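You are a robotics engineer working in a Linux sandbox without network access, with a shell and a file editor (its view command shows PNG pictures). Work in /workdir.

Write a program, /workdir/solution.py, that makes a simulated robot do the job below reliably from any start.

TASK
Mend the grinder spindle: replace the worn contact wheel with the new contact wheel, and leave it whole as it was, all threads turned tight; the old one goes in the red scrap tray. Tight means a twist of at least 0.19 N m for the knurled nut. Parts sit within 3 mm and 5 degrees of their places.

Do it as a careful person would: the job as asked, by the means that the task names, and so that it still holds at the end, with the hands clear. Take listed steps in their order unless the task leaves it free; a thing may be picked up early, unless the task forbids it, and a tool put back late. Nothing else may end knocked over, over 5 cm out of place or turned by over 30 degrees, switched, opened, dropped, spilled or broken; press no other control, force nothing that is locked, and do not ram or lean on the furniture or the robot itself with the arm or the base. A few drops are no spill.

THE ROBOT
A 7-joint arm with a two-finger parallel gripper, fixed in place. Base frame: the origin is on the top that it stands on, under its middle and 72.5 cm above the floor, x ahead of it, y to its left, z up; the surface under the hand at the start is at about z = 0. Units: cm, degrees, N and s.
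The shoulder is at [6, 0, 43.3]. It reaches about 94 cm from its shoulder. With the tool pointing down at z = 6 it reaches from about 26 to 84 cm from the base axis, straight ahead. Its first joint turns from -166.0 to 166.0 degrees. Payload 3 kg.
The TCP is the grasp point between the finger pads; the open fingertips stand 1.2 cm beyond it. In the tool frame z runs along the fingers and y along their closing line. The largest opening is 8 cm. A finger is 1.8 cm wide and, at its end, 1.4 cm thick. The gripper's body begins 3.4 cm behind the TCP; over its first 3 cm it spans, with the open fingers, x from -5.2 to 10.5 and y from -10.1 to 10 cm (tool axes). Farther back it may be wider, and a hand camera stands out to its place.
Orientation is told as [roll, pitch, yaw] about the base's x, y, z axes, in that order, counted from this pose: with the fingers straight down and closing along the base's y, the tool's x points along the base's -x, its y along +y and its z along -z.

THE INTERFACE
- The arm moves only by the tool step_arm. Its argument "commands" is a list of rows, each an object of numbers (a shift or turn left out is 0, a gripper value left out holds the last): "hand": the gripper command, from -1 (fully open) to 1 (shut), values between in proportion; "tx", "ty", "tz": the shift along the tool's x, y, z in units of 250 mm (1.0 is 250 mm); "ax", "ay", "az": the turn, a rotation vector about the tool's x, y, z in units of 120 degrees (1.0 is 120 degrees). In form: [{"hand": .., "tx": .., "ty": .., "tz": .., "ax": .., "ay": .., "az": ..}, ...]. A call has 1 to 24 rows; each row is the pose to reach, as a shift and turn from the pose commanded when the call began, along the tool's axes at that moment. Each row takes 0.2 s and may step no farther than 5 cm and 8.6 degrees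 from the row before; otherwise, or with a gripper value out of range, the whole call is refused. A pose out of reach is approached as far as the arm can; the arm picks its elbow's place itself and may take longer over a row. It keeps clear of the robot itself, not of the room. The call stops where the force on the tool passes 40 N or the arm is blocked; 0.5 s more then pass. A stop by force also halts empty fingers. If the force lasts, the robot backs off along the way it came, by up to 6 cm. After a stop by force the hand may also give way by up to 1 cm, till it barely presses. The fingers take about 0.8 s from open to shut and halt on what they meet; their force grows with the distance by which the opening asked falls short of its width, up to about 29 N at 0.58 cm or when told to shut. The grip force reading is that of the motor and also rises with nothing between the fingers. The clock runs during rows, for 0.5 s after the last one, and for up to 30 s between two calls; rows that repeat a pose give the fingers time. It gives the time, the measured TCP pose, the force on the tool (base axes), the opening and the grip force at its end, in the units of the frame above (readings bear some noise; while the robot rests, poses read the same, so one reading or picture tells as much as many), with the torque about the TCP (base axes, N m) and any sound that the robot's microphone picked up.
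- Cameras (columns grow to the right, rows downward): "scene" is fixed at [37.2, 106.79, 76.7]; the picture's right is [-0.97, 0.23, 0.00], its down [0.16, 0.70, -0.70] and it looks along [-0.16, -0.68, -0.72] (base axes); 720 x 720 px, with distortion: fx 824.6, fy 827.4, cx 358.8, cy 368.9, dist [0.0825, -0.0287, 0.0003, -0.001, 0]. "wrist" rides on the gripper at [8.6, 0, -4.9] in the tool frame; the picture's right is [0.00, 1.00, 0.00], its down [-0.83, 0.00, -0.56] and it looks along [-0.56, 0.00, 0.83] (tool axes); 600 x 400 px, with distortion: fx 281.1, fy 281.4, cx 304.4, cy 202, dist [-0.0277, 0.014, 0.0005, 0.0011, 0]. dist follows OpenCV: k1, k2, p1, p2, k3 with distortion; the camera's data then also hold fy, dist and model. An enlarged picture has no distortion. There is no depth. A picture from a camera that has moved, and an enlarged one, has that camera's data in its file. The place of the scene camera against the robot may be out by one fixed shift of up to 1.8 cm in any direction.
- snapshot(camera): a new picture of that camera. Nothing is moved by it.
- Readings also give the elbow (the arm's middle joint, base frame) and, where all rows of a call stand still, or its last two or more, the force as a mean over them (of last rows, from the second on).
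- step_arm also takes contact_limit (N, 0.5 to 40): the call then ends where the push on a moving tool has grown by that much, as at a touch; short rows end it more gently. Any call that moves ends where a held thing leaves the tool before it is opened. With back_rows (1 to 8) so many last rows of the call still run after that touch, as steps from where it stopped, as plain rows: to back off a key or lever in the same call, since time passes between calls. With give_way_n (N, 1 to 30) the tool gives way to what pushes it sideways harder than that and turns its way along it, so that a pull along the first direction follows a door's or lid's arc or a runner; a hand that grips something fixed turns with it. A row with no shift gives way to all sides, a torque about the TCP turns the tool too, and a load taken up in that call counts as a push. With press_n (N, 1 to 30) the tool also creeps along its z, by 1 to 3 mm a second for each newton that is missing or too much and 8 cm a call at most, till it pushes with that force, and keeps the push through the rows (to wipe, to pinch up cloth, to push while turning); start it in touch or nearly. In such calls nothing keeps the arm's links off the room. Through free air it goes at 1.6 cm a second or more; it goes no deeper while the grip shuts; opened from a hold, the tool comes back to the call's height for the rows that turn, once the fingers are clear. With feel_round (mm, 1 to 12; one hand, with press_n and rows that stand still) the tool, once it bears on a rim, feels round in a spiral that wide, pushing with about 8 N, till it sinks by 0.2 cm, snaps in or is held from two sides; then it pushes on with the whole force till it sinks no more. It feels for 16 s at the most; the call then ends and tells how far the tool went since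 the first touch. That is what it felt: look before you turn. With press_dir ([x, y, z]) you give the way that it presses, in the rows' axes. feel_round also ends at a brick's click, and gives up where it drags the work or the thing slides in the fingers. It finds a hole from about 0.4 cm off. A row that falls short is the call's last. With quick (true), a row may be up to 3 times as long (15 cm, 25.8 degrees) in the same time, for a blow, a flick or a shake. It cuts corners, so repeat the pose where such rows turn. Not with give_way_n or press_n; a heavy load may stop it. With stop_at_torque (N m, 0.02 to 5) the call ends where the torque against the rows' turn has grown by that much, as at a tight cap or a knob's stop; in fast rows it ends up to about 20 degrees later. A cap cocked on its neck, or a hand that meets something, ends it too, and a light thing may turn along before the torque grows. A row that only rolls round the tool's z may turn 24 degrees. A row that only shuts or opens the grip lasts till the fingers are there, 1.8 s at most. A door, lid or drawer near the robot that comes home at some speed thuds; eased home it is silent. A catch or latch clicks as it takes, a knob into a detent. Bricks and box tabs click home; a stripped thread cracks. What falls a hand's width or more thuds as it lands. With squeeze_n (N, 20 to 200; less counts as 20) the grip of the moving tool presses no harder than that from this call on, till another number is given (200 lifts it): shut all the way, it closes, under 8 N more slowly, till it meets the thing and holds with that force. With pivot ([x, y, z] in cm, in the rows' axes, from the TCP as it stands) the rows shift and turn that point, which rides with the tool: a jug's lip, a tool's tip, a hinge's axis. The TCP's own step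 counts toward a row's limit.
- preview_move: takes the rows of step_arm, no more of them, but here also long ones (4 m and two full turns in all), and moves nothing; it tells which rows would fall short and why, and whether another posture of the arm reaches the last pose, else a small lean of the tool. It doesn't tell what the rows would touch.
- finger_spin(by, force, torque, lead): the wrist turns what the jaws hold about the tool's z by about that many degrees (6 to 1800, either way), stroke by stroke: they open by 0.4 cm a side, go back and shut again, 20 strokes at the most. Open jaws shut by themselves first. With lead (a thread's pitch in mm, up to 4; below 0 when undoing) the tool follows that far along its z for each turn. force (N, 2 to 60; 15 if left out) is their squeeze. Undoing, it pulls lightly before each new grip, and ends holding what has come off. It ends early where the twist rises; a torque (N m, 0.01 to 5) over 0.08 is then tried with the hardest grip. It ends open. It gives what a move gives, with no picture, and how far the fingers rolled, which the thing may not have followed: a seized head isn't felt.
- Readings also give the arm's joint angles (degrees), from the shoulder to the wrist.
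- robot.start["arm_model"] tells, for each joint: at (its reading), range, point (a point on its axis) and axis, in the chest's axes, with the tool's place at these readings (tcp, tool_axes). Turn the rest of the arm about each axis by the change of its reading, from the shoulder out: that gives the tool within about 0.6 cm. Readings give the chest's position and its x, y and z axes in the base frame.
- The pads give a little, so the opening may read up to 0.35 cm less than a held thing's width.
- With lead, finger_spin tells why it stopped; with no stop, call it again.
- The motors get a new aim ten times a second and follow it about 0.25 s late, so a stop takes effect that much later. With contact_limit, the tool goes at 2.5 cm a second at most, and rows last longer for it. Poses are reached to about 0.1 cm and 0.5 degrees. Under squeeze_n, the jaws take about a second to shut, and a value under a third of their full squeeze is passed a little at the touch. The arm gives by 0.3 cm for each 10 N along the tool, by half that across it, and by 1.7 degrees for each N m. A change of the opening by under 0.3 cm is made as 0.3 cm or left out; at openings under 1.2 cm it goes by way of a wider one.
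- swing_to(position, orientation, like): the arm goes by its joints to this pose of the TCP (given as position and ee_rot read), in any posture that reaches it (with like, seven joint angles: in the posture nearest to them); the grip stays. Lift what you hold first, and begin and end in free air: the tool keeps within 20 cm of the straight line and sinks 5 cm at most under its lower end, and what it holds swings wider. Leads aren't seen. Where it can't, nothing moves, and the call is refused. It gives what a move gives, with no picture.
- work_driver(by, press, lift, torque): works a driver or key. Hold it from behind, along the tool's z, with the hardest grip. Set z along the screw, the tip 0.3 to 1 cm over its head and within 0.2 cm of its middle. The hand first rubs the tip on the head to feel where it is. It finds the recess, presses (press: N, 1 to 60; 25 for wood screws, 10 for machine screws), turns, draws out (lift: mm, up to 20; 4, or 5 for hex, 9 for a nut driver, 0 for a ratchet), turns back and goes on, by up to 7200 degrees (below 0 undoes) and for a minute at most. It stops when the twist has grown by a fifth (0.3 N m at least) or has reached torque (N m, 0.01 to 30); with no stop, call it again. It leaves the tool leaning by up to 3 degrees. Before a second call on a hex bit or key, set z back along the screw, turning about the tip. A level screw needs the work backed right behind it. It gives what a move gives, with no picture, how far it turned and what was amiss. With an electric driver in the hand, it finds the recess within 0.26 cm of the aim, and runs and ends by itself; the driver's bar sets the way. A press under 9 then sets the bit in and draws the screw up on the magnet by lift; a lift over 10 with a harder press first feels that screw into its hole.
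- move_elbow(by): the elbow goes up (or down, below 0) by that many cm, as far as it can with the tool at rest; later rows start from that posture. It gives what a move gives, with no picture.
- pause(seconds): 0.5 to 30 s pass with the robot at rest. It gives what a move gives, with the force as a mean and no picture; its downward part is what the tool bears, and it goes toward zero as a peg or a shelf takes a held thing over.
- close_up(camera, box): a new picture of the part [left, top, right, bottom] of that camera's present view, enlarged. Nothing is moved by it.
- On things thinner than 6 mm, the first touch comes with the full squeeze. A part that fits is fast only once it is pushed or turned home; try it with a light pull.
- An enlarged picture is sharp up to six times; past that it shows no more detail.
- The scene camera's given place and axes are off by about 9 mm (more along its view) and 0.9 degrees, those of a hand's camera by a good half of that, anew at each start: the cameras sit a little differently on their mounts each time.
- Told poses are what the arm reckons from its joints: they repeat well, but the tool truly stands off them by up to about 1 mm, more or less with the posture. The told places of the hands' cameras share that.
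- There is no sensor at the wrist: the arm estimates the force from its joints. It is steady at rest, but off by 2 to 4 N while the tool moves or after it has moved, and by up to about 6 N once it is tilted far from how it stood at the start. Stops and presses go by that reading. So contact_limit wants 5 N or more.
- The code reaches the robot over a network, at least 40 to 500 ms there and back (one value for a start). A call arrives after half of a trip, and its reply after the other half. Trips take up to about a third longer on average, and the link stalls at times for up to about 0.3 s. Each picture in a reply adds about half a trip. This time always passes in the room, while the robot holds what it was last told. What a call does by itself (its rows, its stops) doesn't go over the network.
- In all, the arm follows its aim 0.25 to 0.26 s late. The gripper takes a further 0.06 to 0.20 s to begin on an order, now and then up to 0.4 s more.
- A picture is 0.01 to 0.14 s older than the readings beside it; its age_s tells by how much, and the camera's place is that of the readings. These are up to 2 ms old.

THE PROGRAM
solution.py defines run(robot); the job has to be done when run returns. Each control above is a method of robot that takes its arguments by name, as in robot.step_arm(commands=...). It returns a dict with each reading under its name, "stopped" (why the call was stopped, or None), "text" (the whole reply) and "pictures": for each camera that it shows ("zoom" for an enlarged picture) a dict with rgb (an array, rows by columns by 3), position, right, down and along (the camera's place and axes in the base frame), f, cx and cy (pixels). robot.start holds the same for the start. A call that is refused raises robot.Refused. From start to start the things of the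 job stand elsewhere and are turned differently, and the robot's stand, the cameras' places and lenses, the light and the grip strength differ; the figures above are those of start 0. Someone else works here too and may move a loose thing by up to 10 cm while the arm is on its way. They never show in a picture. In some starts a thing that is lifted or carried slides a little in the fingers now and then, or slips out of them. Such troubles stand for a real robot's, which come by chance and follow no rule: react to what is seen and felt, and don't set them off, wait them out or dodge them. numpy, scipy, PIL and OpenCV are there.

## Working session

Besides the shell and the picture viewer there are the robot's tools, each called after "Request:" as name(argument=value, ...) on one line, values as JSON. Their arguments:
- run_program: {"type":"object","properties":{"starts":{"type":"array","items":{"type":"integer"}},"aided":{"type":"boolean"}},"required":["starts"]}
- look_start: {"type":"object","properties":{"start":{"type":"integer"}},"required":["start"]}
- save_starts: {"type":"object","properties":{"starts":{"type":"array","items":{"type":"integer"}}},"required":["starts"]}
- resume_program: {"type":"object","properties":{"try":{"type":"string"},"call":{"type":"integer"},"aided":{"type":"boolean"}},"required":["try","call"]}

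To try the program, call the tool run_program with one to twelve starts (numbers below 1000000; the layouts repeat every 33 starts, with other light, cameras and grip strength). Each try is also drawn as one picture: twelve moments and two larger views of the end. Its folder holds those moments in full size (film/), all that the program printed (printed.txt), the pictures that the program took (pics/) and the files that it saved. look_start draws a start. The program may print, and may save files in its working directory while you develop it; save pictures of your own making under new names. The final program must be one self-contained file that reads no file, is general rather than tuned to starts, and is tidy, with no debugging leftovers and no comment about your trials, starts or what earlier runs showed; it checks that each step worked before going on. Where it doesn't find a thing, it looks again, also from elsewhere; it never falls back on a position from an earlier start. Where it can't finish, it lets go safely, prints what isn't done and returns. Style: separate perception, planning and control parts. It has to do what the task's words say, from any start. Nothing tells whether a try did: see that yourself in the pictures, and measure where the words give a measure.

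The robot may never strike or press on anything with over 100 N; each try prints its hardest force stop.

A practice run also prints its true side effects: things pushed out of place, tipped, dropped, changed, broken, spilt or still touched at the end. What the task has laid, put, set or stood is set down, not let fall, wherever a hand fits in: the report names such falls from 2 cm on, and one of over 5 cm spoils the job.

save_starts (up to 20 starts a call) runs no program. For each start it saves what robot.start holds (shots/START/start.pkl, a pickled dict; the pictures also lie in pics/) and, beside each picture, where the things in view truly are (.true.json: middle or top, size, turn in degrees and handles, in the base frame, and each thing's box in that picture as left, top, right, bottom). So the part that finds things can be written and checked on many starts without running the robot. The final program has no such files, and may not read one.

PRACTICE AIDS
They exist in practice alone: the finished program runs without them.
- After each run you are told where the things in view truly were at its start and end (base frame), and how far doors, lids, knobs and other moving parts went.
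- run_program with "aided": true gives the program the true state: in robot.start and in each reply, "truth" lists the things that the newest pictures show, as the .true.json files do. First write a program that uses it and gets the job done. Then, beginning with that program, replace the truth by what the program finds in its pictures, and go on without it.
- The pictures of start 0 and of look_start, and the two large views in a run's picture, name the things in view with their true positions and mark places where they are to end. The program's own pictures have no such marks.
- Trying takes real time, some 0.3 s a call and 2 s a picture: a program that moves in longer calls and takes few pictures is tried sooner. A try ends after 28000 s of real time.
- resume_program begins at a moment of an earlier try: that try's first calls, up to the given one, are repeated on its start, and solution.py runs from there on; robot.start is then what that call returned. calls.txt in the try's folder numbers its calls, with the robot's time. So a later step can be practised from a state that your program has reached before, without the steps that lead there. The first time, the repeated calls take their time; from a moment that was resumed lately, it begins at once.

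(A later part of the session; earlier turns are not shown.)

Request:
run_program(starts=[3,6,10,13,17,20,24,31], aided=true)

```text
start 3: the program ran to its end; ended at 689 s after 335 calls; force stops 1, the hardest at 40 N; side effects: none; picture: runs/037_start3/film.png
truly, at the start (base frame, cm): new contact wheel middle [22.4, 11.5, 2.0], turned -115.0 degrees; clamp flange middle [34.5, 29.1, 8.0], turned -135.0 degrees; spacer sleeve middle [34.5, 29.1, 9.3], turned -135.0 degrees; knurled nut middle [34.5, 29.1, 10.9], turned -135.0 degrees; thread cap middle [34.5, 29.1, 13.1], turned -135.0 degrees; worn contact wheel middle [34.5, 29.1, 5.4], turned -135.0 degrees; red scrap tray top [57.8, 48.2, 0.4], turned -135.0 degrees; leaflet middle [49.0, 5.5, 13.3], turned -142.0 degrees
truly, at the end (base frame, cm): new contact wheel middle [34.5, 29.2, 5.4], turned -124.0 degrees; clamp flange middle [34.5, 29.1, 8.0], turned -136.0 degrees; spacer sleeve middle [30.0, 30.7, 6.6], turned -129.0 degrees; knurled nut middle [25.3, 38.6, 0.8], turned 175.0 degrees; thread cap middle [34.1, 32.2, 5.2], turned -172.0 degrees; worn contact wheel middle [58.1, 48.2, 2.4], turned -18.0 degrees; red scrap tray top [57.8, 48.3, 0.4], turned -135.0 degrees; red scrap tray middle [57.8, 48.3, 1.5], turned -135.0 degrees; leaflet middle [49.0, 5.5, 13.3], turned -142.0 degrees
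0 spacer sleeve r 4.6 -> r 4.8 z 6.6 tilt 0
1 knurled nut r 6.2 -> r 13.3 z 0.8 tilt 180
2 thread cap r 4.2 -> r 3.2 z 5.2 tilt 90

start 6: the program crashed; ended at 687 s after 322 calls; force stops 0; side effects: spindle flange is still touched; picture: runs/037_start6/film.png
truly, at the start (base frame, cm): new contact wheel middle [44.2, 8.6, 2.0], turned 134.0 degrees; clamp flange middle [46.8, -9.8, 8.0], turned 135.0 degrees; spacer sleeve middle [46.8, -9.8, 9.3], turned 135.0 degrees; knurled nut middle [46.8, -9.8, 10.9], turned 135.0 degrees; thread cap middle [46.8, -9.8, 13.1], turned 135.0 degrees; worn contact wheel middle [46.8, -9.8, 5.4], turned 135.0 degrees; red scrap tray top [65.9, -33.1, 0.4], turned 135.0 degrees; leaflet middle [23.6, -35.6, 13.3], turned 134.0 degrees
truly, at the end (base frame, cm): new contact wheel middle [46.8, -9.8, 5.4], turned 108.0 degrees; clamp flange middle [57.5, -2.1, 0.6], turned 121.0 degrees; spacer sleeve middle [51.2, -2.4, 0.7], turned 144.0 degrees; knurled nut middle [63.0, -8.5, 0.8], turned -110.0 degrees; thread cap middle [60.4, 2.4, 1.0], turned 150.0 degrees; red scrap tray middle [65.9, -33.1, 1.5], turned 135.0 degrees
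0 clamp flange r 8.5 -> r 13.0 z 0.6 tilt 180
1 spacer sleeve r 8.8 -> r 8.6 z 0.7 tilt 0
2 knurled nut r 3.0 -> r 16.2 z 0.8 tilt 0
Traceback (most recent call last):
  File "solution.py", line 1355, in run
    job.pick_up(part); drop(part, k)
    ~~~~~~~~~~~^^^^^^
  File "solution.py", line 1011, in pick_up
    self.grasp(part, [*xy, 0.0])
    ~~~~~~~~~~^^^^^^^^^^^^^^^^^^
  File "solution.py", line 947, in grasp
    self.reach_for(part, foot)
    ~~~~~~~~~~~~~~^^^^^^^^^^^^
  File "solution.py", line 944, in reach_for
    arm.go([*foot[:2], foot[2] + part.grip], step=0.4, touch=8.0)
    ~~~~~~^^^^^^^^^^^^^^^^^^^^^^^^^^^^^^^^^^^^^^^^^^^^^^^^^^^^^^^
  File "solution.py", line 705, in go
    self.complete([*point, self.yaw, self.lean], **how)
    ~~~~~~~~~~~~~^^^^^^^^^^^^^^^^^^^^^^^^^^^^^^^^^^^^^^
  File "solution.py", line 702, in complete
    raise Setback(f"the arm did not get there ({self.reading['stopped'] or 'out of reach'})")
<run_path>.Setback: the arm did not get there (stopped in row 7: the force on the tool changed by as much as was asked; the commanded pose now lies on the row's line, as far along as the tool got)

start 10: the program crashed; ended at 621 s after 325 calls; force stops 0; side effects: spindle flange is still touched; picture: runs/037_start10/film.png
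truly, at the start (base frame, cm): new contact wheel middle [25.3, 5.9, 2.0], turned -175.0 degrees; clamp flange middle [45.0, 6.2, 8.0], turned 180.0 degrees; spacer sleeve middle [45.0, 6.2, 9.3], turned 180.0 degrees; knurled nut middle [45.0, 6.2, 10.9], turned 180.0 degrees; thread cap middle [45.0, 6.2, 13.1], turned 180.0 degrees; worn contact wheel middle [45.0, 6.2, 5.4], turned 180.0 degrees; red scrap tray top [75.0, 3.2, 0.4], turned 180.0 degrees; leaflet middle [62.5, -19.7, 13.3], turned -174.0 degrees
truly, at the end (base frame, cm): new contact wheel middle [45.0, 6.2, 5.4], turned 168.0 degrees; clamp flange middle [50.7, 17.5, 2.5], turned -89.0 degrees; spacer sleeve middle [53.7, 12.6, 0.7], turned -159.0 degrees; knurled nut middle [44.4, 10.9, 6.7], turned -180.0 degrees; thread cap middle [51.2, 21.3, 1.0], turned -162.0 degrees; worn contact wheel middle [75.1, 3.2, 2.4], turned -66.0 degrees; red scrap tray top [75.0, 3.2, 0.4], turned 180.0 degrees; red scrap tray middle [75.0, 3.2, 1.5], turned 180.0 degrees; leaflet middle [62.5, -19.7, 13.3], turned -174.0 degrees
0 clamp flange r 3.3 -> r 12.6 z 2.5 tilt 90
1 spacer sleeve r 8.0 -> r 10.8 z 0.7 tilt 0
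2 knurled nut r 4.7 -> r 4.7 z 6.7 tilt 0
Traceback (most recent call last):
  File "solution.py", line 1355, in run
    job.pick_up(part); drop(part, k)
    ~~~~~~~~~~~^^^^^^
  File "solution.py", line 1011, in pick_up
    self.grasp(part, [*xy, 0.0])
    ~~~~~~~~~~^^^^^^^^^^^^^^^^^^
  File "solution.py", line 947, in grasp
    self.reach_for(part, foot)
    ~~~~~~~~~~~~~~^^^^^^^^^^^^
  File "solution.py", line 944, in reach_for
    arm.go([*foot[:2], foot[2] + part.grip], step=0.4, touch=8.0)
    ~~~~~~^^^^^^^^^^^^^^^^^^^^^^^^^^^^^^^^^^^^^^^^^^^^^^^^^^^^^^^
  File "solution.py", line 705, in go
    self.complete([*point, self.yaw, self.lean], **how)
    ~~~~~~~~~~~~~^^^^^^^^^^^^^^^^^^^^^^^^^^^^^^^^^^^^^^
  File "solution.py", line 702, in complete
    raise Setback(f"the arm did not get there ({self.reading['stopped'] or 'out of reach'})")
<run_path>.Setback: the arm did not get there (stopped in row 7: the force on the tool changed by as much as was asked; the commanded pose now lies on the row's line, as far along as the tool got)

start 13: the program ran to its end; ended at 672 s after 346 calls; force stops 0; side effects: none; picture: runs/037_start13/film.png
truly, at the start (base frame, cm): new contact wheel middle [5.5, 33.5, 2.0], turned -139.0 degrees; clamp flange middle [20.3, 43.3, 8.0], turned -135.0 degrees; spacer sleeve middle [20.3, 43.3, 9.3], turned -135.0 degrees; knurled nut middle [20.3, 43.3, 10.9], turned -135.0 degrees; thread cap middle [20.3, 43.3, 13.1], turned -135.0 degrees; worn contact wheel middle [20.3, 43.3, 5.4], turned -135.0 degrees; red scrap tray top [43.7, 62.4, 0.4], turned -135.0 degrees
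truly, at the end (base frame, cm): new contact wheel middle [20.4, 43.3, 5.4], turned -163.0 degrees; clamp flange middle [11.2, 51.2, 0.6], turned -73.0 degrees; spacer sleeve middle [21.4, 48.5, 6.6], turned -142.0 degrees; knurled nut middle [11.8, 46.2, 2.1], turned -102.0 degrees; thread cap middle [13.1, 62.0, 1.0], turned -159.0 degrees; worn contact wheel middle [43.3, 62.4, 2.4], turned -28.0 degrees; red scrap tray top [43.7, 62.4, 0.4], turned -135.0 degrees; leaflet middle [44.3, 25.5, 13.3], turned -140.0 degrees
0 clamp flange r 7.0 -> r 12.0 z 0.6 tilt 180
1 spacer sleeve r 6.1 -> r 6.1 z 6.6 tilt 0
2 knurled nut r 8.2 -> r 9.0 z 2.1 tilt 90
3 thread cap r 6.9 -> r 20.0 z 1.0 tilt 180

start 17: the program crashed; ended at 368 s after 171 calls; force stops 0; side effects: spindle flange is still touched; spindle nut is still touched; picture: runs/037_start17/film.png
truly, at the start (base frame, cm): new contact wheel middle [28.0, 6.1, 2.0], turned 169.0 degrees; clamp flange middle [36.2, -13.3, 8.0], turned 135.0 degrees; spacer sleeve middle [36.2, -13.3, 9.3], turned 135.0 degrees; knurled nut middle [36.2, -13.3, 10.9], turned 135.0 degrees; thread cap middle [36.2, -13.3, 13.1], turned 135.0 degrees; worn contact wheel middle [36.2, -13.3, 5.4], turned 135.0 degrees; red scrap tray top [55.3, -36.6, 0.4], turned 135.0 degrees
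truly, at the end (base frame, cm): new contact wheel middle [28.0, 6.1, 2.0], turned 169.0 degrees; clamp flange middle [32.3, -29.4, 2.2], turned 112.0 degrees; spacer sleeve middle [54.2, -9.3, 0.7], turned 148.0 degrees; knurled nut middle [34.5, -27.4, 0.8], turned -38.0 degrees; thread cap middle [48.2, -3.3, 1.0], turned 155.0 degrees; worn contact wheel middle [36.2, -13.3, 5.4], turned 135.0 degrees; red scrap tray top [55.3, -36.6, 0.4], turned 135.0 degrees; leaflet middle [19.5, -47.6, 13.3], turned 128.0 degrees; red scrap tray middle [55.3, -36.6, 1.5], turned 135.0 degrees
Traceback (most recent call last):
  File "solution.py", line 1350, in run
    for part in (CAP, NUT, SLEEVE, FLANGE): job.attempt(job.remove, part)
                                            ~~~~~~~~~~~^^^^^^^^^^^^^^^^^^
  File "solution.py", line 1285, in _new_att
    return _att(self, step, part)
  File "solution.py", line 1179, in attempt
    raise Trouble(f"the {part.name} could not be handled")
<run_path>.Trouble: the clamp flange could not be handled

start 20: the program ran to its end; ended at 704 s after 320 calls; force stops 0; side effects: none; picture: runs/037_start20/film.png
truly, at the start (base frame, cm): new contact wheel middle [28.2, 11.4, 2.0], turned -180.0 degrees; clamp flange middle [45.0, 16.2, 8.0], turned 180.0 degrees; spacer sleeve middle [45.0, 16.2, 9.3], turned 180.0 degrees; knurled nut middle [45.0, 16.2, 10.9], turned 180.0 degrees; thread cap middle [45.0, 16.2, 13.1], turned 180.0 degrees; worn contact wheel middle [45.0, 16.2, 5.4], turned 180.0 degrees; red scrap tray top [75.0, 13.2, 0.4], turned 180.0 degrees; leaflet middle [40.0, -16.4, 13.3], turned -173.0 degrees; red scrap tray middle [75.0, 13.2, 1.5], turned 180.0 degrees
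truly, at the end (base frame, cm): new contact wheel middle [45.0, 16.2, 5.4], turned 107.0 degrees; clamp flange middle [41.6, 19.1, 7.2], turned -169.0 degrees; spacer sleeve middle [46.4, 18.8, 5.6], turned 145.0 degrees; knurled nut middle [40.7, 31.9, 0.8], turned 4.0 degrees; thread cap middle [48.0, 31.2, 1.0], turned -176.0 degrees; worn contact wheel middle [75.4, 13.2, 2.4], turned -71.0 degrees; red scrap tray top [75.0, 13.2, 0.4], turned 180.0 degrees
0 clamp flange r 4.4 -> r 4.6 z 7.2 tilt 19
1 spacer sleeve r 4.8 -> r 4.7 z 6.6 tilt 0
2 knurled nut r 7.9 -> r 16.3 z 0.8 tilt 180
3 thread cap r 7.0 -> r 15.3 z 1.0 tilt 0

start 24: the program ran to its end; ended at 670 s after 312 calls; force stops 1, the hardest at 40 N; side effects: none; picture: runs/037_start24/film.png
truly, at the start (base frame, cm): new contact wheel middle [6.0, 33.9, 2.0], turned -129.0 degrees; clamp flange middle [20.4, 43.3, 8.0], turned -135.0 degrees; spacer sleeve middle [20.4, 43.3, 9.3], turned -135.0 degrees; knurled nut middle [20.4, 43.3, 10.9], turned -135.0 degrees; thread cap middle [20.4, 43.3, 13.1], turned -135.0 degrees; worn contact wheel middle [20.4, 43.3, 5.4], turned -135.0 degrees; red scrap tray top [43.7, 62.4, 0.4], turned -135.0 degrees; leaflet middle [42.8, 25.6, 13.3], turned -133.0 degrees; red scrap tray middle [43.7, 62.4, 1.5], turned -135.0 degrees
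truly, at the end (base frame, cm): new contact wheel middle [20.4, 43.3, 5.4], turned -147.0 degrees; clamp flange middle [20.3, 43.2, 8.0], turned -135.0 degrees; spacer sleeve middle [5.2, 49.2, 0.7], turned -121.0 degrees; knurled nut middle [17.0, 55.6, 0.8], turned -50.0 degrees; thread cap middle [14.7, 50.2, 1.0], turned -127.0 degrees; worn contact wheel middle [43.6, 62.1, 2.4], turned -28.0 degrees; red scrap tray top [43.7, 62.4, 0.4], turned -135.0 degrees; red scrap tray middle [43.7, 62.4, 1.5], turned -135.0 degrees; leaflet middle [42.8, 25.6, 13.3], turned -133.0 degrees
0 spacer sleeve r 7.5 -> r 16.3 z 0.7 tilt 180
1 knurled nut r 8.3 -> r 12.8 z 0.8 tilt 180
2 thread cap r 8.9 -> r 9.0 z 1.0 tilt 0

start 31: the program ran to its end; ended at 639 s after 298 calls; force stops 0; side effects: none; picture: runs/037_start31/film.png
truly, at the start (base frame, cm): new contact wheel middle [24.8, 9.6, 2.0], turned -149.0 degrees; clamp flange middle [41.6, 22.1, 8.0], turned -135.0 degrees; spacer sleeve middle [41.6, 22.1, 9.3], turned -135.0 degrees; knurled nut middle [41.6, 22.1, 10.9], turned -135.0 degrees; thread cap middle [41.6, 22.1, 13.1], turned -135.0 degrees; worn contact wheel middle [41.6, 22.1, 5.4], turned -135.0 degrees; red scrap tray top [64.9, 41.2, 0.4], turned -135.0 degrees
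truly, at the end (base frame, cm): new contact wheel middle [41.5, 22.1, 5.4], turned -174.0 degrees; clamp flange middle [41.6, 22.0, 8.0], turned -135.0 degrees; spacer sleeve middle [39.5, 25.4, 7.2], turned -140.0 degrees; knurled nut middle [26.1, 26.0, 0.8], turned 145.0 degrees; thread cap middle [46.0, 40.7, 1.0], turned 138.0 degrees; worn contact wheel middle [65.1, 41.1, 2.4], turned -12.0 degrees; red scrap tray top [64.9, 41.2, 0.4], turned -135.0 degrees; leaflet middle [56.6, 1.4, 13.3], turned -140.0 degrees; red scrap tray middle [64.9, 41.2, 1.5], turned -135.0 degrees
0 spacer sleeve r 3.1 -> r 3.9 z 7.2 tilt 60
1 knurled nut r 4.3 -> r 15.9 z 0.8 tilt 0
2 thread cap r 4.7 -> r 19.1 z 1.0 tilt 0
```

```bash
cd /workdir; wc -l dev/p*.py; cat dev/p0_head.py; cat dev/build.sh; cat dev/hooks.py
```

```text
  139 dev/p0_head.py
  296 dev/p1_perception.py
  169 dev/p2_planning.py
  172 dev/p3_control.py
  429 dev/p4_job.py
 1205 total
"""Replace the contact wheel of the grinder spindle.

The cap, nut, sleeve and flange are taken off and parked on the bench, the worn wheel goes into the
scrap tray, the new wheel onto the shaft, and the rest goes back on in reverse order.  The shaft is
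longer than the fingers, so the flange and the wheels are held with the hand leaning, which lets
the shaft pass between the gripper's body and its camera.

Units: cm, degrees, N; all places are in the robot's base frame, with the bench top at z = 0.
"""
from dataclasses import dataclass

import cv2
import numpy as np
from scipy.optimize import least_squares
from scipy.spatial.transform import Rotation


class Trouble(Exception):
    """The job cannot be finished."""


class Setback(Trouble):
    """A step failed, and may be tried again."""


# ======================================================================================
# The parts and the hand
# ======================================================================================

@dataclass(frozen=True)
class Shape:
    """A body of revolution, with heights counted from its foot."""
    rings: tuple        # what it is made of: (inner radius, outer radius, bottom, top)
    edges: tuple = ()   # its sharp circular edges: (radius, height)
    marks: tuple = ()   # circles that show a colour (+1) or lack it (-1): (colour, radius, height, sign)

    @property
    def radius(self):
        return max(ring[1] for ring in self.rings)

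    @property
    def height(self):
        return max(ring[3] for ring in self.rings)

    def raised(self, by):
        return Shape(tuple((a, b, low + by, high + by) for a, b, low, high in self.rings),
                     tuple((r, z + by) for r, z in self.edges),
                     tuple((c, r, z + by, s) for c, r, z, s in self.marks))

    def __add__(self, other):
        return Shape(self.rings + other.rings, self.edges + other.edges, self.marks + other.marks)


def collar(colour, bore, radius, height):
    return Shape(((bore, radius, 0.0, height),),
                 ((radius, 0.0), (radius, height), (bore, height), (bore, 0.0)),
                 ((colour, 0.8 * radius, height, 1), (colour, 0.8 * radius, 0.1, 1),
                  (colour, radius + 0.6 * height + 0.3, height / 2, -1)))


def wheel(colour):
    return Shape(((1.025, 2.1, 0.0, 4.0), (2.1, 4.8, 0.0, 0.6), (4.8, 6.5, 0.0, 2.5)),
                 ((1.025, 4.0), (2.1, 4.0), (5.2, 2.5), (4.8, 2.5)),
                 ((colour, 5.5, 2.5, 1), (colour, 5.95, 2.5, 1), (colour, 4.4, 2.5, -1), (colour, 8.6, 1.5, -1)))


@dataclass(frozen=True)
class Part:
    name: str
    shape: Shape
    seat: float     # height of its foot on the spindle
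    width: float    # diameter where it is gripped
    grip: float     # height of the TCP above its foot
    lean: float     # how far the hand leans to hold it


CAP_SHAPE = Shape(((0.0, 1.2, 0.0, 1.6), (0.0, 1.0, 1.6, 1.8), (0.0, 0.8, 1.8, 2.0)),
                  ((1.2, 0.0), (1.2, 1.6), (0.8, 2.0)),
                  (("red", 0.7, 1.7, 1), ("red", 0.9, 0.2, 1), ("red", 2.6, 1.0, -1)))
CAP = Part("thread cap", CAP_SHAPE, 12.1, 2.4, 1.4, 0.0)
NUT = Part("knurled nut", collar("black", 0.64, 2.1, 1.6), 10.08, 4.2, 1.4, 0.0)
SLEEVE = Part("spacer sleeve", collar("brass", 1.025, 1.6, 1.4), 8.6, 3.2, 1.4, 0.0)
FLANGE = Part("clamp flange", collar("blue", 1.025, 2.6, 1.2), 7.4, 5.2, 1.62, 45.0)
WORN_WHEEL = Part("worn contact wheel", wheel("brown"), 3.4, 4.2, 3.3, 45.0)
NEW_WHEEL = Part("new contact wheel", wheel("orange"), 3.4, 4.2, 3.3, 45.0)

STACK = (WORN_WHEEL, FLANGE, SLEEVE, NUT, CAP)      # from the bottom up

STUD_TOP = 13.05
SPINDLE_BASE = Shape(((0.0, 7.8, 0.0, 1.4), (0.0, 3.6, 0.0, 3.4)))
SHAFT = Shape(((0.0, 1.0, 0.0, 9.5), (0.0, 0.6, 9.5, 12.9)), ((0.5, STUD_TOP),))
THREAD_PITCH_MM = 1.75
THREAD_START = 11.15            # the nut's foot, where it meets its thread
NUT_TORQUE = 0.24               # N m that the nut has to withstand
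NUT_TORQUE_SNUG = 0.35          # N m that it is given after that, if the grip allows
TRAY = Shape(((0.0, 13.0, 0.0, 3.0),))
TRAY_SIDE = 19.0
TRAY_FLOOR = 0.4

SHOULDER = np.array([6.0, 0.0, 43.3])
WRIST_LENGTH = 20.7             # from the TCP back along the tool
WRIST_OFFSET = 8.8              # and from there to the end of the forearm
WRIST_NEAREST = 24.0            # which should keep this far from the shoulder
STAND_CORNERS = np.array([[-24.0, -13.0], [13.0, 21.0]])    # the plate that the robot stands on
STAND_TOP = 10.0
TOOL_DOWN = np.diag([-1.0, 1.0, -1.0])
TRAVEL_HEIGHT = 17.8            # of the TCP: the empty hand clears the spindle
SKIM_HEIGHT = 15.6              # of the TCP: its fingertips only just do
HEADROOM = 1.0                  # between a carried part and what it passes over
LITTLE_THINGS_TOP = 1.7         # a carried part keeps above this anywhere on the bench
LOOKOUT_HEIGHT = 34.0           # of the TCP: the hand clears all that stands on the bench


def spindle_with(parts):
    return sum((part.shape.raised(part.seat) for part in parts), SHAFT)


def tool_axes(yaw, lean):
    """The tool's axes with its camera side raised by `lean`; at yaw 0 the camera is on the -x side."""
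    return (Rotation.from_euler("z", yaw, degrees=True).as_matrix() @ TOOL_DOWN
            @ Rotation.from_euler("y", lean, degrees=True).as_matrix())


def heading(yaw):
    return np.array([np.cos(np.radians(yaw)), np.sin(np.radians(yaw))])


def bearing(xy):
    """The direction in which a place lies from the arm's first joint."""
    return float(np.degrees(np.arctan2(xy[1] - SHOULDER[1], xy[0] - SHOULDER[0])))


def finger_boxes(opening, margin=0.0):
    """The corners of boxes that hold the fingers, in tool axes."""
    pieces = (((1.25 + margin, 0.0, 1.45), (-0.65 - margin, 0.0, 1.45)),
              ((-0.65, 0.9, 1.6), (-2.2, 1.5, 2.7)), ((-2.0, 0.8, 2.8), (-3.4, 0.8, 2.8)))
    return [np.array([(x, side * (opening / 2 + y), z) for z, inner, outer in piece
                      for y in (inner - margin, outer + margin) for x in (-0.95 - margin, 0.95 + margin)])
            for piece in pieces for side in (-1, 1)]
#!/bin/bash
cd /workdir/dev; cat p0_head.py p1_perception.py p2_planning.py p3_control.py p4_job.py > ../solution.py
[ "$1" = final ] || cat hooks.py >> ../solution.py
[ -n "$2" ] && cat $2 >> ../solution.py
cd ..; python3 -c "import runpy; runpy.run_path('solution.py')"


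# ---------------- practice-only logging ----------------
import pickle as _pk, functools as _ft, time as _time
np.set_printoptions(precision=2, suppress=True, linewidth=200)
_S = {'n': 0, 'truth': None, 'job': None}
def print(*a):
    open('log.txt', 'a').write(' '.join(str(x) for x in a) + '\n')
def say(*a):
    import builtins; builtins.print(*a)
def _fmt(v):
    if isinstance(v, (Part,)): return v.name
    if isinstance(v, (Shape, View, Job, Arm, Eyes)) or callable(v): return '.'
    if isinstance(v, (tuple, list)): return '(' + ','.join(_fmt(x) for x in v) + ')'
    if isinstance(v, (float, np.floating)): return f'{v:.2f}'
    return str(v)
def _trace(cls, name, truth=False):
    f = getattr(cls, name)
    @_ft.wraps(f)
    def g(self, *a, **k):
        arm = _S['job'].arm
        try:
            r = f(self, *a, **k)
        except Exception as e:
            print(f"{arm.reading['clock']:6.1f} {name}{_fmt(a)} !! {e}"); raise
        t = ''
        if truth and _S['truth'] and a and isinstance(a[0], Part):
            x = [x for x in _S['truth'] if x['name'] == a[0].name]
            if x: t = f" TRUE {x[0]['centre'][:2]} z{x[0]['foot_top_z'][0]} tilt {x[0]['tilt']}"
        print(f"{arm.reading['clock']:6.1f} {name}{_fmt(a)} -> {_fmt(r)} @{arm.position} w{arm.opening} q{_S.get('q', 0):.2f} v{_S['n']}{t}")
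        return r
    setattr(cls, name, g)
_init = Job.__init__
def _new_init(self, robot):
    class R:
        def __getattr__(s, k):
            v = getattr(robot, k)
            if k in ('start', 'Refused'): return v
            def call(**kw):
                r = v(**kw); _S['calls'] = _S.get('calls', 0) + 1
                if r.get('truth'): _S['truth'] = r['truth']
                extra = [l for l in r['text'].split('\n') if l.startswith('heard')]
                if k == 'step_arm': extra += [l[:150] for l in r['text'].split('\n') if l.startswith('out of reach')]
                if r.get('stopped') and 'as much as was ask' in r['stopped']: print(f"   [touch {r['position']} F{r['contact_force']} {extra or ''}]")
                elif 'left the tool' in (r.get('stopped') or ''): print(f"   [SLIP {r['clock']} {r['position']} r={np.linalg.norm(r['position'][:2] - self.spindle):.1f} {extra or ''}]")
                elif r.get('stopped') or extra or k == 'finger_spin' and r.get('stopped'):
                    print(f"   [{k} {r.get('clock')} {r.get('position')} F{r.get('contact_force')} w{r.get('gripper_width')} roll {r.get('fingers rolled')} {(r.get('stopped') or '')[:70]} {extra or ''}]")
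                return r
            return call
    _S['job'] = self; _S['robot'] = robot
    _init(self, R())
Job.__init__ = _new_init
_hv = Eyes.hand_view
def _new_hv(self, picture, *a):
    _S['n'] += 1
    _pk.dump(dict(pic=picture, reading={k: v for k, v in self.arm.reading.items() if k != 'pictures'}, truth=_S['truth'], mount=self.mount, bench=self.bench,
                  yaw=self.arm.yaw), open(f"v{_S['n']:03d}.pkl", 'wb'))
    return _hv(self, picture, *a)
Eyes.hand_view = _new_hv
_fs = fit_shape
def fit_shape(*a, **k):
    r = _fs(*a, **k)
    if _S.get('qn') != _S['n']: _S['q'] = 0; _S['qn'] = _S['n']
    _S['q'] = max(_S['q'], r[1]); return r
_cal = calibrate
def calibrate(views, shape, poses):
    r = _cal(views, shape, poses); print('calib rot', np.degrees(r[0][:3]), 'shift', r[0][3:], 'foot', r[1], 'agree', round(r[2], 2), 'n', len(views)); return r
for _n in ('measure', 'height_on_spindle', 'held_pose'): _trace(Job, _n, True)
_trace(Job, 'seek', True)
for _n in ('seek_tray', 'set_down', 'put_on', 'find_spindle', 'is_bare', 'recover'): _trace(Job, _n)
_ftray = find_tray
def find_tray(*a, **k):
    r = _ftray(*a, **k); print('   tray', r, 'v', _S['n'], [x['top'] for x in _S['truth'] or [] if 'top' in x]); return r
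_att = Job.attempt
def _new_att(self, step, part):
    b = self.bench; tag = f"{step.__name__}_{part.name.split()[-1] if 'wheel' not in part.name else part.name.split()[0]}"
    _pk.dump(dict(spindle=self.spindle, places=self.places, fitted=[p.name for p in self.fitted], mount=self.eyes.mount, tint=self.eyes.bench, bare=b.bare, low=b.low, pale=b.pale,
                  things={n: v[0] for n, v in b.things.items()}), open(f'state_{tag}.st', 'wb'))
    print(f"--- {tag} at call {_S.get('calls', 0)}")
    return _att(self, step, part)
Job.attempt = _new_att
def restore(robot, path):
    d = _pk.load(open(path, 'rb')); parts = {p.name: p for p in (*STACK, NEW_WHEEL)}
    robot.start['pictures'] = robot.snapshot(camera='wrist')['pictures']
    r = robot.pause(seconds=0.5); robot.start.update({k: v for k, v in r.items() if k != 'pictures'})
    job = Job(robot); job.spindle, job.places, job.fitted = d['spindle'], d['places'], [parts[n] for n in d['fitted']]
    job.eyes.mount, job.eyes.bench, job.eyes.margin = d['mount'], d['tint'], 0.1
    job.bench = Bench(job.spindle); job.bench.bare, job.bench.low, job.bench.pale = d['bare'], d['low'], d['pale']
    for n, xy in d['things'].items():
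        if n != 'spindle': job.bench.note(n, xy, TRAY if n == 'tray' else parts[n].shape)
    job.bench.note_stack(job.fitted)
    return job
def truth_of(robot, part):
    t = [x for x in robot.snapshot(camera='scene')['truth'] if x['name'] == part.name] or [x for x in robot.snapshot(camera='wrist')['truth'] if x['name'] == part.name]
    return t[0] if t else None
def drop_at(job, part, r, stack=None):
    """carry the held part toward the spindle along its way, and open the fingers r cm from the axis"""
    arm = job.arm; job.bench.note_stack(stack if stack is not None else job.fitted)
    way = job.bench.low_way(arm.pose, [*job.spindle, 0.0, job.spindle_yaw(part), part.lean], part)
    k = np.abs(np.linalg.norm(way[:, :2] - job.spindle, axis=1) - r).argmin()
    arm.rise(way[0, 2], step=1.0); arm.complete(way[:k + 1], step=1.2, turn=5.0)
    _S['robot'].step_arm(commands=[{'hand': 1.0 - (part.width + 0.45) / 4.0}] * 3); arm.gripped = 0.0
    arm.reading = _S['robot'].pause(seconds=2.0)
    return way[k]
def next_count():
    import os
    n = int(open('/workdir/dev/count').read()); open('/workdir/dev/count', 'w').write(str(n + 1)); return n
```

```bash
cd /workdir; cat dev/p1_perception.py
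```

```text
# ======================================================================================
# Perception
# ======================================================================================

def tints(rgb):
    """Per pixel: log(red / green), log(blue / green) and log brightness."""
    logs = np.log(cv2.GaussianBlur(rgb.astype(np.float32), (0, 0), 1.0) + 4.0)
    return np.dstack([logs[..., 0] - logs[..., 1], logs[..., 2] - logs[..., 1], logs.mean(axis=2)])


def bench_tint(rgb):
    """The tint of the bench: the greenest of those that fill a good share of the picture."""
    pixels = tints(rgb).reshape(-1, 3)[::3]
    pixels = pixels[pixels[:, 2] > 3.3]
    counts, reds, blues = np.histogram2d(pixels[:, 0], pixels[:, 1], bins=80, range=[[-1.3, 0.7], [-1, 1]])
    counts = cv2.GaussianBlur(counts, (0, 0), 1.0)
    peaks = np.argwhere((counts == cv2.dilate(counts, np.ones((5, 5)))) & (counts > 0.12 * counts.max()))
    red, blue = min(((reds[i], blues[j]) for i, j in peaks), key=sum)
    near = np.hypot(pixels[:, 0] - red - 0.0125, pixels[:, 1] - blue - 0.0125) < 0.05
    return np.median(pixels[near], axis=0)


def ramp(values, low, high):
    return np.clip((values - low) / (high - low), 0.0, 1.0)


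# How surely a pixel has a colour, from its tint less that of the bench.
COLOURS = {
    "bench": lambda r, b, v: ramp(np.hypot(r, b), 0.13, 0.08) * ramp(v, -1.2, -0.9),
    "pale": lambda r, b, v: ramp(np.hypot(r, b), 0.1, 0.15) * ramp(v, -0.05, 0.15),
    "red": lambda r, b, v: ramp(r, 0.5, 0.7) * ramp(b, -0.3, -0.15),
    "orange": lambda r, b, v: ramp(r, 0.55, 0.7) * ramp(b, -0.1, -0.25),
    "brown": lambda r, b, v: ramp(r, 0.27, 0.37) * ramp(r, 0.8, 0.65) * ramp(b, 0.1, 0.03) * ramp(b, -0.45, -0.3),
    "blue": lambda r, b, v: ramp(b - r, 0.35, 0.55),
    "brass": lambda r, b, v: ramp(b, -0.2, -0.35) * ramp(r, 0.1, 0.2) * ramp(r, 0.75, 0.6),
    "black": lambda r, b, v: (np.maximum(ramp(v, 0.35, 0.15) * ramp(r + b, 0.1, 0.2), ramp(v, -0.8, -1.1))
                              * ramp(abs(r - b), 0.3, 0.2) * ramp(r, 0.45, 0.35)),
}


class View:
    """A picture and its camera.  `mount` is how the camera truly sits against its told place: a
    turn (radians) and a shift, in its own axes.  `cover` holds boxes, as corners, that hide things."""

    def __init__(self, picture, bench, mount=np.zeros(6), cover=()):
        self.picture = picture
        self.rgb = cv2.GaussianBlur(picture["rgb"].astype(np.float32), (0, 0), 0.8)
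        self.tint = tints(picture["rgb"]) - bench.astype(np.float32)
        self.cover = cover
        self.set_mount(mount)

    def set_mount(self, mount):
        self.origin, self.axes = self.place(mount)
        self.open = np.ones(self.rgb.shape[:2], np.float32)
        for corners in self.cover:
            cv2.fillConvexPoly(self.open, cv2.convexHull(self.project(corners).round().astype(np.int32)), 0.0)

    def place(self, mount):
        told = np.array([self.picture[k] for k in ("right", "down", "along")], float).T
        return self.picture["position"] + told @ mount[3:], told @ Rotation.from_rotvec(mount[:3]).as_matrix()

    def project(self, points, mount=None):
        origin, axes = (self.origin, self.axes) if mount is None else self.place(mount)
        local = (points - origin) @ axes
        depth = np.maximum(local[..., 2], 0.5)
        x, y = np.clip(local[..., 0] / depth, -3, 3), np.clip(local[..., 1] / depth, -3, 3)
        k1, k2, p1, p2, k3 = self.picture.get("dist", np.zeros(5))
        r2 = np.minimum(x * x + y * y, 2.0)
        gain = 1 + r2 * (k1 + r2 * (k2 + r2 * k3))
        x, y = x * gain + 2 * p1 * x * y + p2 * (r2 + 2 * x * x), y * gain + p1 * (r2 + 2 * y * y) + 2 * p2 * x * y
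        return np.stack([self.picture["cx"] + self.picture["f"] * x,
                         self.picture["cy"] + self.picture.get("fy", self.picture["f"]) * y], axis=-1)

    def colour(self, name):
        return COLOURS[name](*np.moveaxis(self.tint, 2, 0)).astype(np.float32)

    @staticmethod
    def sample(image, pixels):
        """The image at an array of pixels (rows by columns by 2); 0 outside it."""
        return cv2.remap(image, pixels.astype(np.float32), None, cv2.INTER_LINEAR, borderMode=cv2.BORDER_CONSTANT)


def circle(radius, height, count):
    angles = (np.arange(count) + 0.5) * 2 * np.pi / count
    return np.c_[radius * np.cos(angles), radius * np.sin(angles), np.full(count, height)]


def outline(shape, spare):
    """Points all around a shape, that far out from it."""
    return np.vstack([circle(outer + spare, z, 24) for _, outer, low, high in shape.rings
                      for z in (low - spare, high + spare)])


def grid(centre, half, step):
    """The (x, y) of a square grid, rows by columns by 2."""
    offsets = np.arange(-int(half / step), int(half / step) + 1) * step
    return np.dstack(np.meshgrid(centre[0] + offsets, centre[1] + offsets))


def colour_scores(view, marks, feet):
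    """For each foot (x, y, z): how well the colours around it match the marks, from 0 to 1."""
    shown, lacking = [], []
    for colour, radius, height, sign in marks:
        pixels = view.project(feet[:, None] + circle(radius, height, 16))
        seen = view.sample(view.open, pixels)
        share = (view.sample(view.colour(colour), pixels) * seen).sum(axis=1) / np.maximum(seen.sum(axis=1), 9)
        (shown if sign > 0 else lacking).append(share)
    return np.mean(shown, axis=0) - (np.mean(lacking, axis=0) if lacking else 0.0)


def search(view, shape, centre, half, height=0.0):
    """The best place for the shape's colours within a square, standing at that height: (xy, score)."""
    places = grid(centre, half, max(0.3, half / 80))
    flat = places.reshape(-1, 2)
    scores = colour_scores(view, shape.marks, np.c_[flat, np.full(len(flat), height)])
    best = flat[cv2.GaussianBlur(scores.reshape(places.shape[:2]), (0, 0), 0.8).argmax()]
    flat = grid(best, 0.4 * shape.radius + 0.5, 0.1).reshape(-1, 2)
    scores = colour_scores(view, shape.marks, np.c_[flat, np.full(len(flat), height)])
    weights = np.maximum(scores - scores.max() + 0.06, 0.0)
    return weights @ flat / weights.sum(), float(scores.max())


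def find_tray(view, centre, half, least=100.0):
    """The middle of the red square that best fits what the view shows near a place, or None where
    under `least` square cm of it are seen."""
    step = 0.25
    places = grid(centre, half + TRAY_SIDE, step)
    pixels = view.project(np.dstack([places, np.full(places.shape[:2], TRAY.height - 0.5)]))
    red, bench = (view.sample(view.colour(name) * view.open, pixels) for name in ("red", "bench"))
    offsets = grid((0, 0), 0.75 * TRAY_SIDE, step)
    distance = np.linalg.norm(places - centre, axis=2)
    fits = []
    for yaw in range(0, 90, 5):
        square = np.maximum(abs(offsets @ heading(yaw)), abs(offsets @ heading(yaw + 90))) < TRAY_SIDE / 2
        reds, bare = (cv2.filter2D(image, -1, square * step ** 2, borderType=cv2.BORDER_CONSTANT)
                      for image in (red, bench))
        score = np.where(distance < half, reds - bare - 0.05 * distance, -np.inf)
        best = np.unravel_index(score.argmax(), score.shape)
        fits.append((score[best], reds[best], bare[best], places[best]))
    _, reds, bare, xy = max(fits, key=lambda fit: fit[0])
    return xy if reds > least and bare < 0.25 * reds else None


def posed(points, pose):
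    """Points of a shape whose foot is at pose[:3] and which is tipped by the turn pose[3:5] (radians)."""
    return Rotation.from_rotvec([pose[3], pose[4], 0.0]).apply(points) + pose[:3]


def visible_edges(view, shape, pose):
    """Points on the shape's edges that the view shows, and their tangents, in the shape's axes."""
    points = np.vstack([circle(r, z, int(30 + 14 * r)) for r, z in shape.edges])
    eye = Rotation.from_rotvec([pose[3], pose[4], 0.0]).inv().apply(view.origin - pose[:3])
    rays = (eye - points) / np.linalg.norm(eye - points, axis=1, keepdims=True)
    along = points[:, None] + rays[:, None] * np.geomspace(0.08, 12.0, 70)[:, None]
    r, z = np.hypot(along[..., 0], along[..., 1]), along[..., 2]
    hidden = np.zeros(len(points), bool)
    for inner, outer, low, high in shape.rings:
        hidden |= ((r > inner + 0.01) & (r < outer - 0.01) & (z > low) & (z < high)).any(axis=1)
    hidden |= view.sample(view.open, view.project(posed(points, pose))[None])[0] < 0.99
    points = points[~hidden]
    return points, np.c_[-points[:, 1], points[:, 0], np.zeros(len(points))] / np.hypot(*points.T[:2])[:, None]


@dataclass
class Matches:
    """Edge points of a shape, with the picture's edges that lie nearest to them."""
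    view: View
    points: np.ndarray
    pixels: np.ndarray
    normals: np.ndarray     # across the edge, scaled so that a miss comes out in cm
    weights: np.ndarray

    def misses(self, pose, mount=None):
        return ((self.view.project(posed(self.points, pose), mount) - self.pixels) * self.normals).sum(axis=1)


def match_edges(view, shape, pose, reach):
    """Pair the shape's edges with the clearest edge of the picture within `reach` cm of each."""
    points, tangents = visible_edges(view, shape, pose)
    if len(points) < 20:
        return None
    world = posed(points, pose)
    pixels = view.project(world)
    along = view.project(posed(points + 0.01 * tangents, pose)) - pixels
    normals = along[:, ::-1] * [1, -1] / np.linalg.norm(along, axis=1, keepdims=True)
    scale = view.picture["f"] / np.maximum((world - view.origin) @ view.axes[:, 2], 1.0)
    span = max(3.0, reach * np.median(scale))
    steps = np.arange(-span - 1, span + 1.01, 0.5)
    across = pixels[:, None] + steps[:, None] * normals[:, None]
    sideways = normals[:, None, ::-1] * [1, -1]
    profile = sum(view.sample(view.rgb, across + k * sideways) for k in (-2, -1, 0, 1, 2)) / 5
    usable = cv2.erode(view.sample(view.open, across), np.ones((1, 7)))[:, 2:-2] > 0.99
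    strength = np.linalg.norm(profile[:, 4:] - profile[:, :-4], axis=2) * usable
    strength /= np.sqrt(profile.mean(axis=(1, 2)) + 20.0)[:, None]
    steps = steps[2:-2]
    peaks = np.pad((strength[:, 1:-1] >= strength[:, :-2]) & (strength[:, 1:-1] > strength[:, 2:]), ((0, 0), (1, 1)))
    best = (np.minimum(strength, 2.0) * peaks * np.exp(-(steps / span) ** 2)).argmax(axis=1)
    rows = np.arange(len(points))
    weights = ramp(strength[rows, best] * peaks[rows, best], 0.25, 1.2)
    return Matches(view, points, pixels + steps[best, None] * normals, normals / scale[:, None], weights)


def fit_shape(view, shape, pose, freedom, reach=0.4):
    """Move the shape along the rows of `freedom` (each a typical change of its pose) till its edges
    lie on those of the picture.  Gives the pose and the share of the edges that were then found."""
    start, freedom = np.asarray(pose, float), np.asarray(freedom, float)
    amounts = np.zeros(len(freedom))
    for span in (reach, reach, reach / 2, reach / 2, 0.1, 0.07):
        matches = match_edges(view, shape, start + amounts @ freedom, span)
        if matches is None:
            return start, 0.0
        amounts = least_squares(
            lambda a: np.r_[matches.weights * matches.misses(start + a @ freedom) / (span / 4), 0.5 * a],
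            amounts, loss="cauchy", max_nfev=12).x
    pose = start + amounts @ freedom
    return pose, float(np.mean((np.abs(matches.misses(pose)) < 0.045) * matches.weights))


UPRIGHT = np.eye(5)[:3] * 0.4       # the freedom of a thing that stands level


def calibrate(views, shape, poses):
    """From views of one fixed shape, and where each puts it: the camera's mount and the shape's foot."""
    def misses(x):
        return np.concatenate([m.weights * m.misses(np.r_[x[6:], 0, 0], x[:6]) / (span / 4) for m in matches]
                              + [x[:3] / 0.003, x[3:6] / 0.2, x[8:] / 0.01])

    x = np.r_[np.zeros(6), np.mean(poses, axis=0)[:2], 0.0]
    for span in (0.12, 0.25, 0.12, 0.07):
        matches = [m for m in (match_edges(v, shape, p, span) for v, p in zip(views, poses)) if m]
        x = least_squares(misses, x, loss="soft_l1", x_scale="jac", max_nfev=25).x
        poses = [np.r_[x[6:], 0, 0]] * len(views)
        for view in views:
            view.set_mount(x[:6])
    agreement = min(np.mean((np.abs(m.misses(poses[0])) < 0.08) * m.weights) for m in matches)
    return x[:6], x[6:], float(agreement)


def fit_held(view, part, tcp, yaw):
    """The pose of a part between the fingers, and how well it fits.  It may have slid or rocked."""
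    ahead, across = np.r_[heading(yaw), 0.0], np.r_[heading(yaw + 90), 0.0]
    freedom = np.array([[*ahead * 0.4, 0, 0], [*across * 0.1, 0, 0], [0, 0, 0.4, 0, 0],
                        [0, 0, 0, *across[:2] * 0.1], [0, 0, 0, *ahead[:2] * 0.005]])
    tries = sorted(((out, down, rock) for out in (0, -0.4, 0.4) for down in (0, 0.45, 0.9) for rock in (0, -0.25, 0.25)),
                   key=np.count_nonzero)
    best = (None, 0.0)
    for out, down, rock in tries:
        foot = tcp + Rotation.from_rotvec(across * rock).apply([0, 0, -part.grip - down]) + ahead * out
        fit = fit_shape(view, part.shape, [*foot, *across[:2] * rock], freedom, reach=0.3)
        best = max(best, fit, key=lambda f: f[1])
        if best[1] > 0.75:
            break
    return best


class Eyes:
    """Takes pictures and turns them into views."""

    def __init__(self, robot, arm):
        self.robot, self.arm = robot, arm
        self.mount = np.zeros(6)
        self.margin = 0.6           # around the fingers' outline, while the mount is not known
        self.bench = None
        told = robot.start["pictures"]["wrist"]
        self.lens = dict(told, position=arm.axes.T @ (told["position"] - arm.position),
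                         **{k: arm.axes.T @ told[k] for k in ("right", "down", "along")})

    def scene(self):
        picture = self.robot.snapshot(camera="scene")["pictures"]["scene"]
        return View(picture, bench_tint(picture["rgb"]))

    def wide(self, held=None):
        """The hand camera's whole picture, less the part that is held.  The first one has to show
        a good deal of the bench."""
        picture = self.robot.snapshot(camera="wrist")["pictures"]["wrist"]
        if self.bench is None:
            self.bench = bench_tint(picture["rgb"])
        hull = [outline(held.shape, 0.3) + self.arm.position - [0, 0, held.grip]] if held else []
        return self.hand_view(picture, hull)

    def close(self, foot, shape, spare=0.8):
        """The hand camera's picture, enlarged around a shape that is expected at that place."""
        around = (outline(shape, spare) + foot - self.arm.position) @ self.arm.axes
        pixels = View(self.lens, self.bench, self.mount).project(around)
        size = np.array(self.lens["rgb"].shape[1::-1])
        low, high = np.clip(pixels.min(axis=0), 0, size), np.clip(pixels.max(axis=0), 0, size)
        half = size / 2 * np.clip(((high - low) / size).max(), 0.3, 1.0)
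        middle = np.clip((low + high) / 2, half, size - half)
        box = [int(v) for v in (*(middle - half), *(middle + half))]
        return self.hand_view(self.robot.close_up(camera="wrist", box=box)["pictures"]["zoom"])

    def hand_view(self, picture, cover=()):
        fingers = [self.arm.position + box @ self.arm.axes.T for box in finger_boxes(self.arm.opening, self.margin)]
        return View(picture, self.bench, self.mount, [*fingers, *cover])
```

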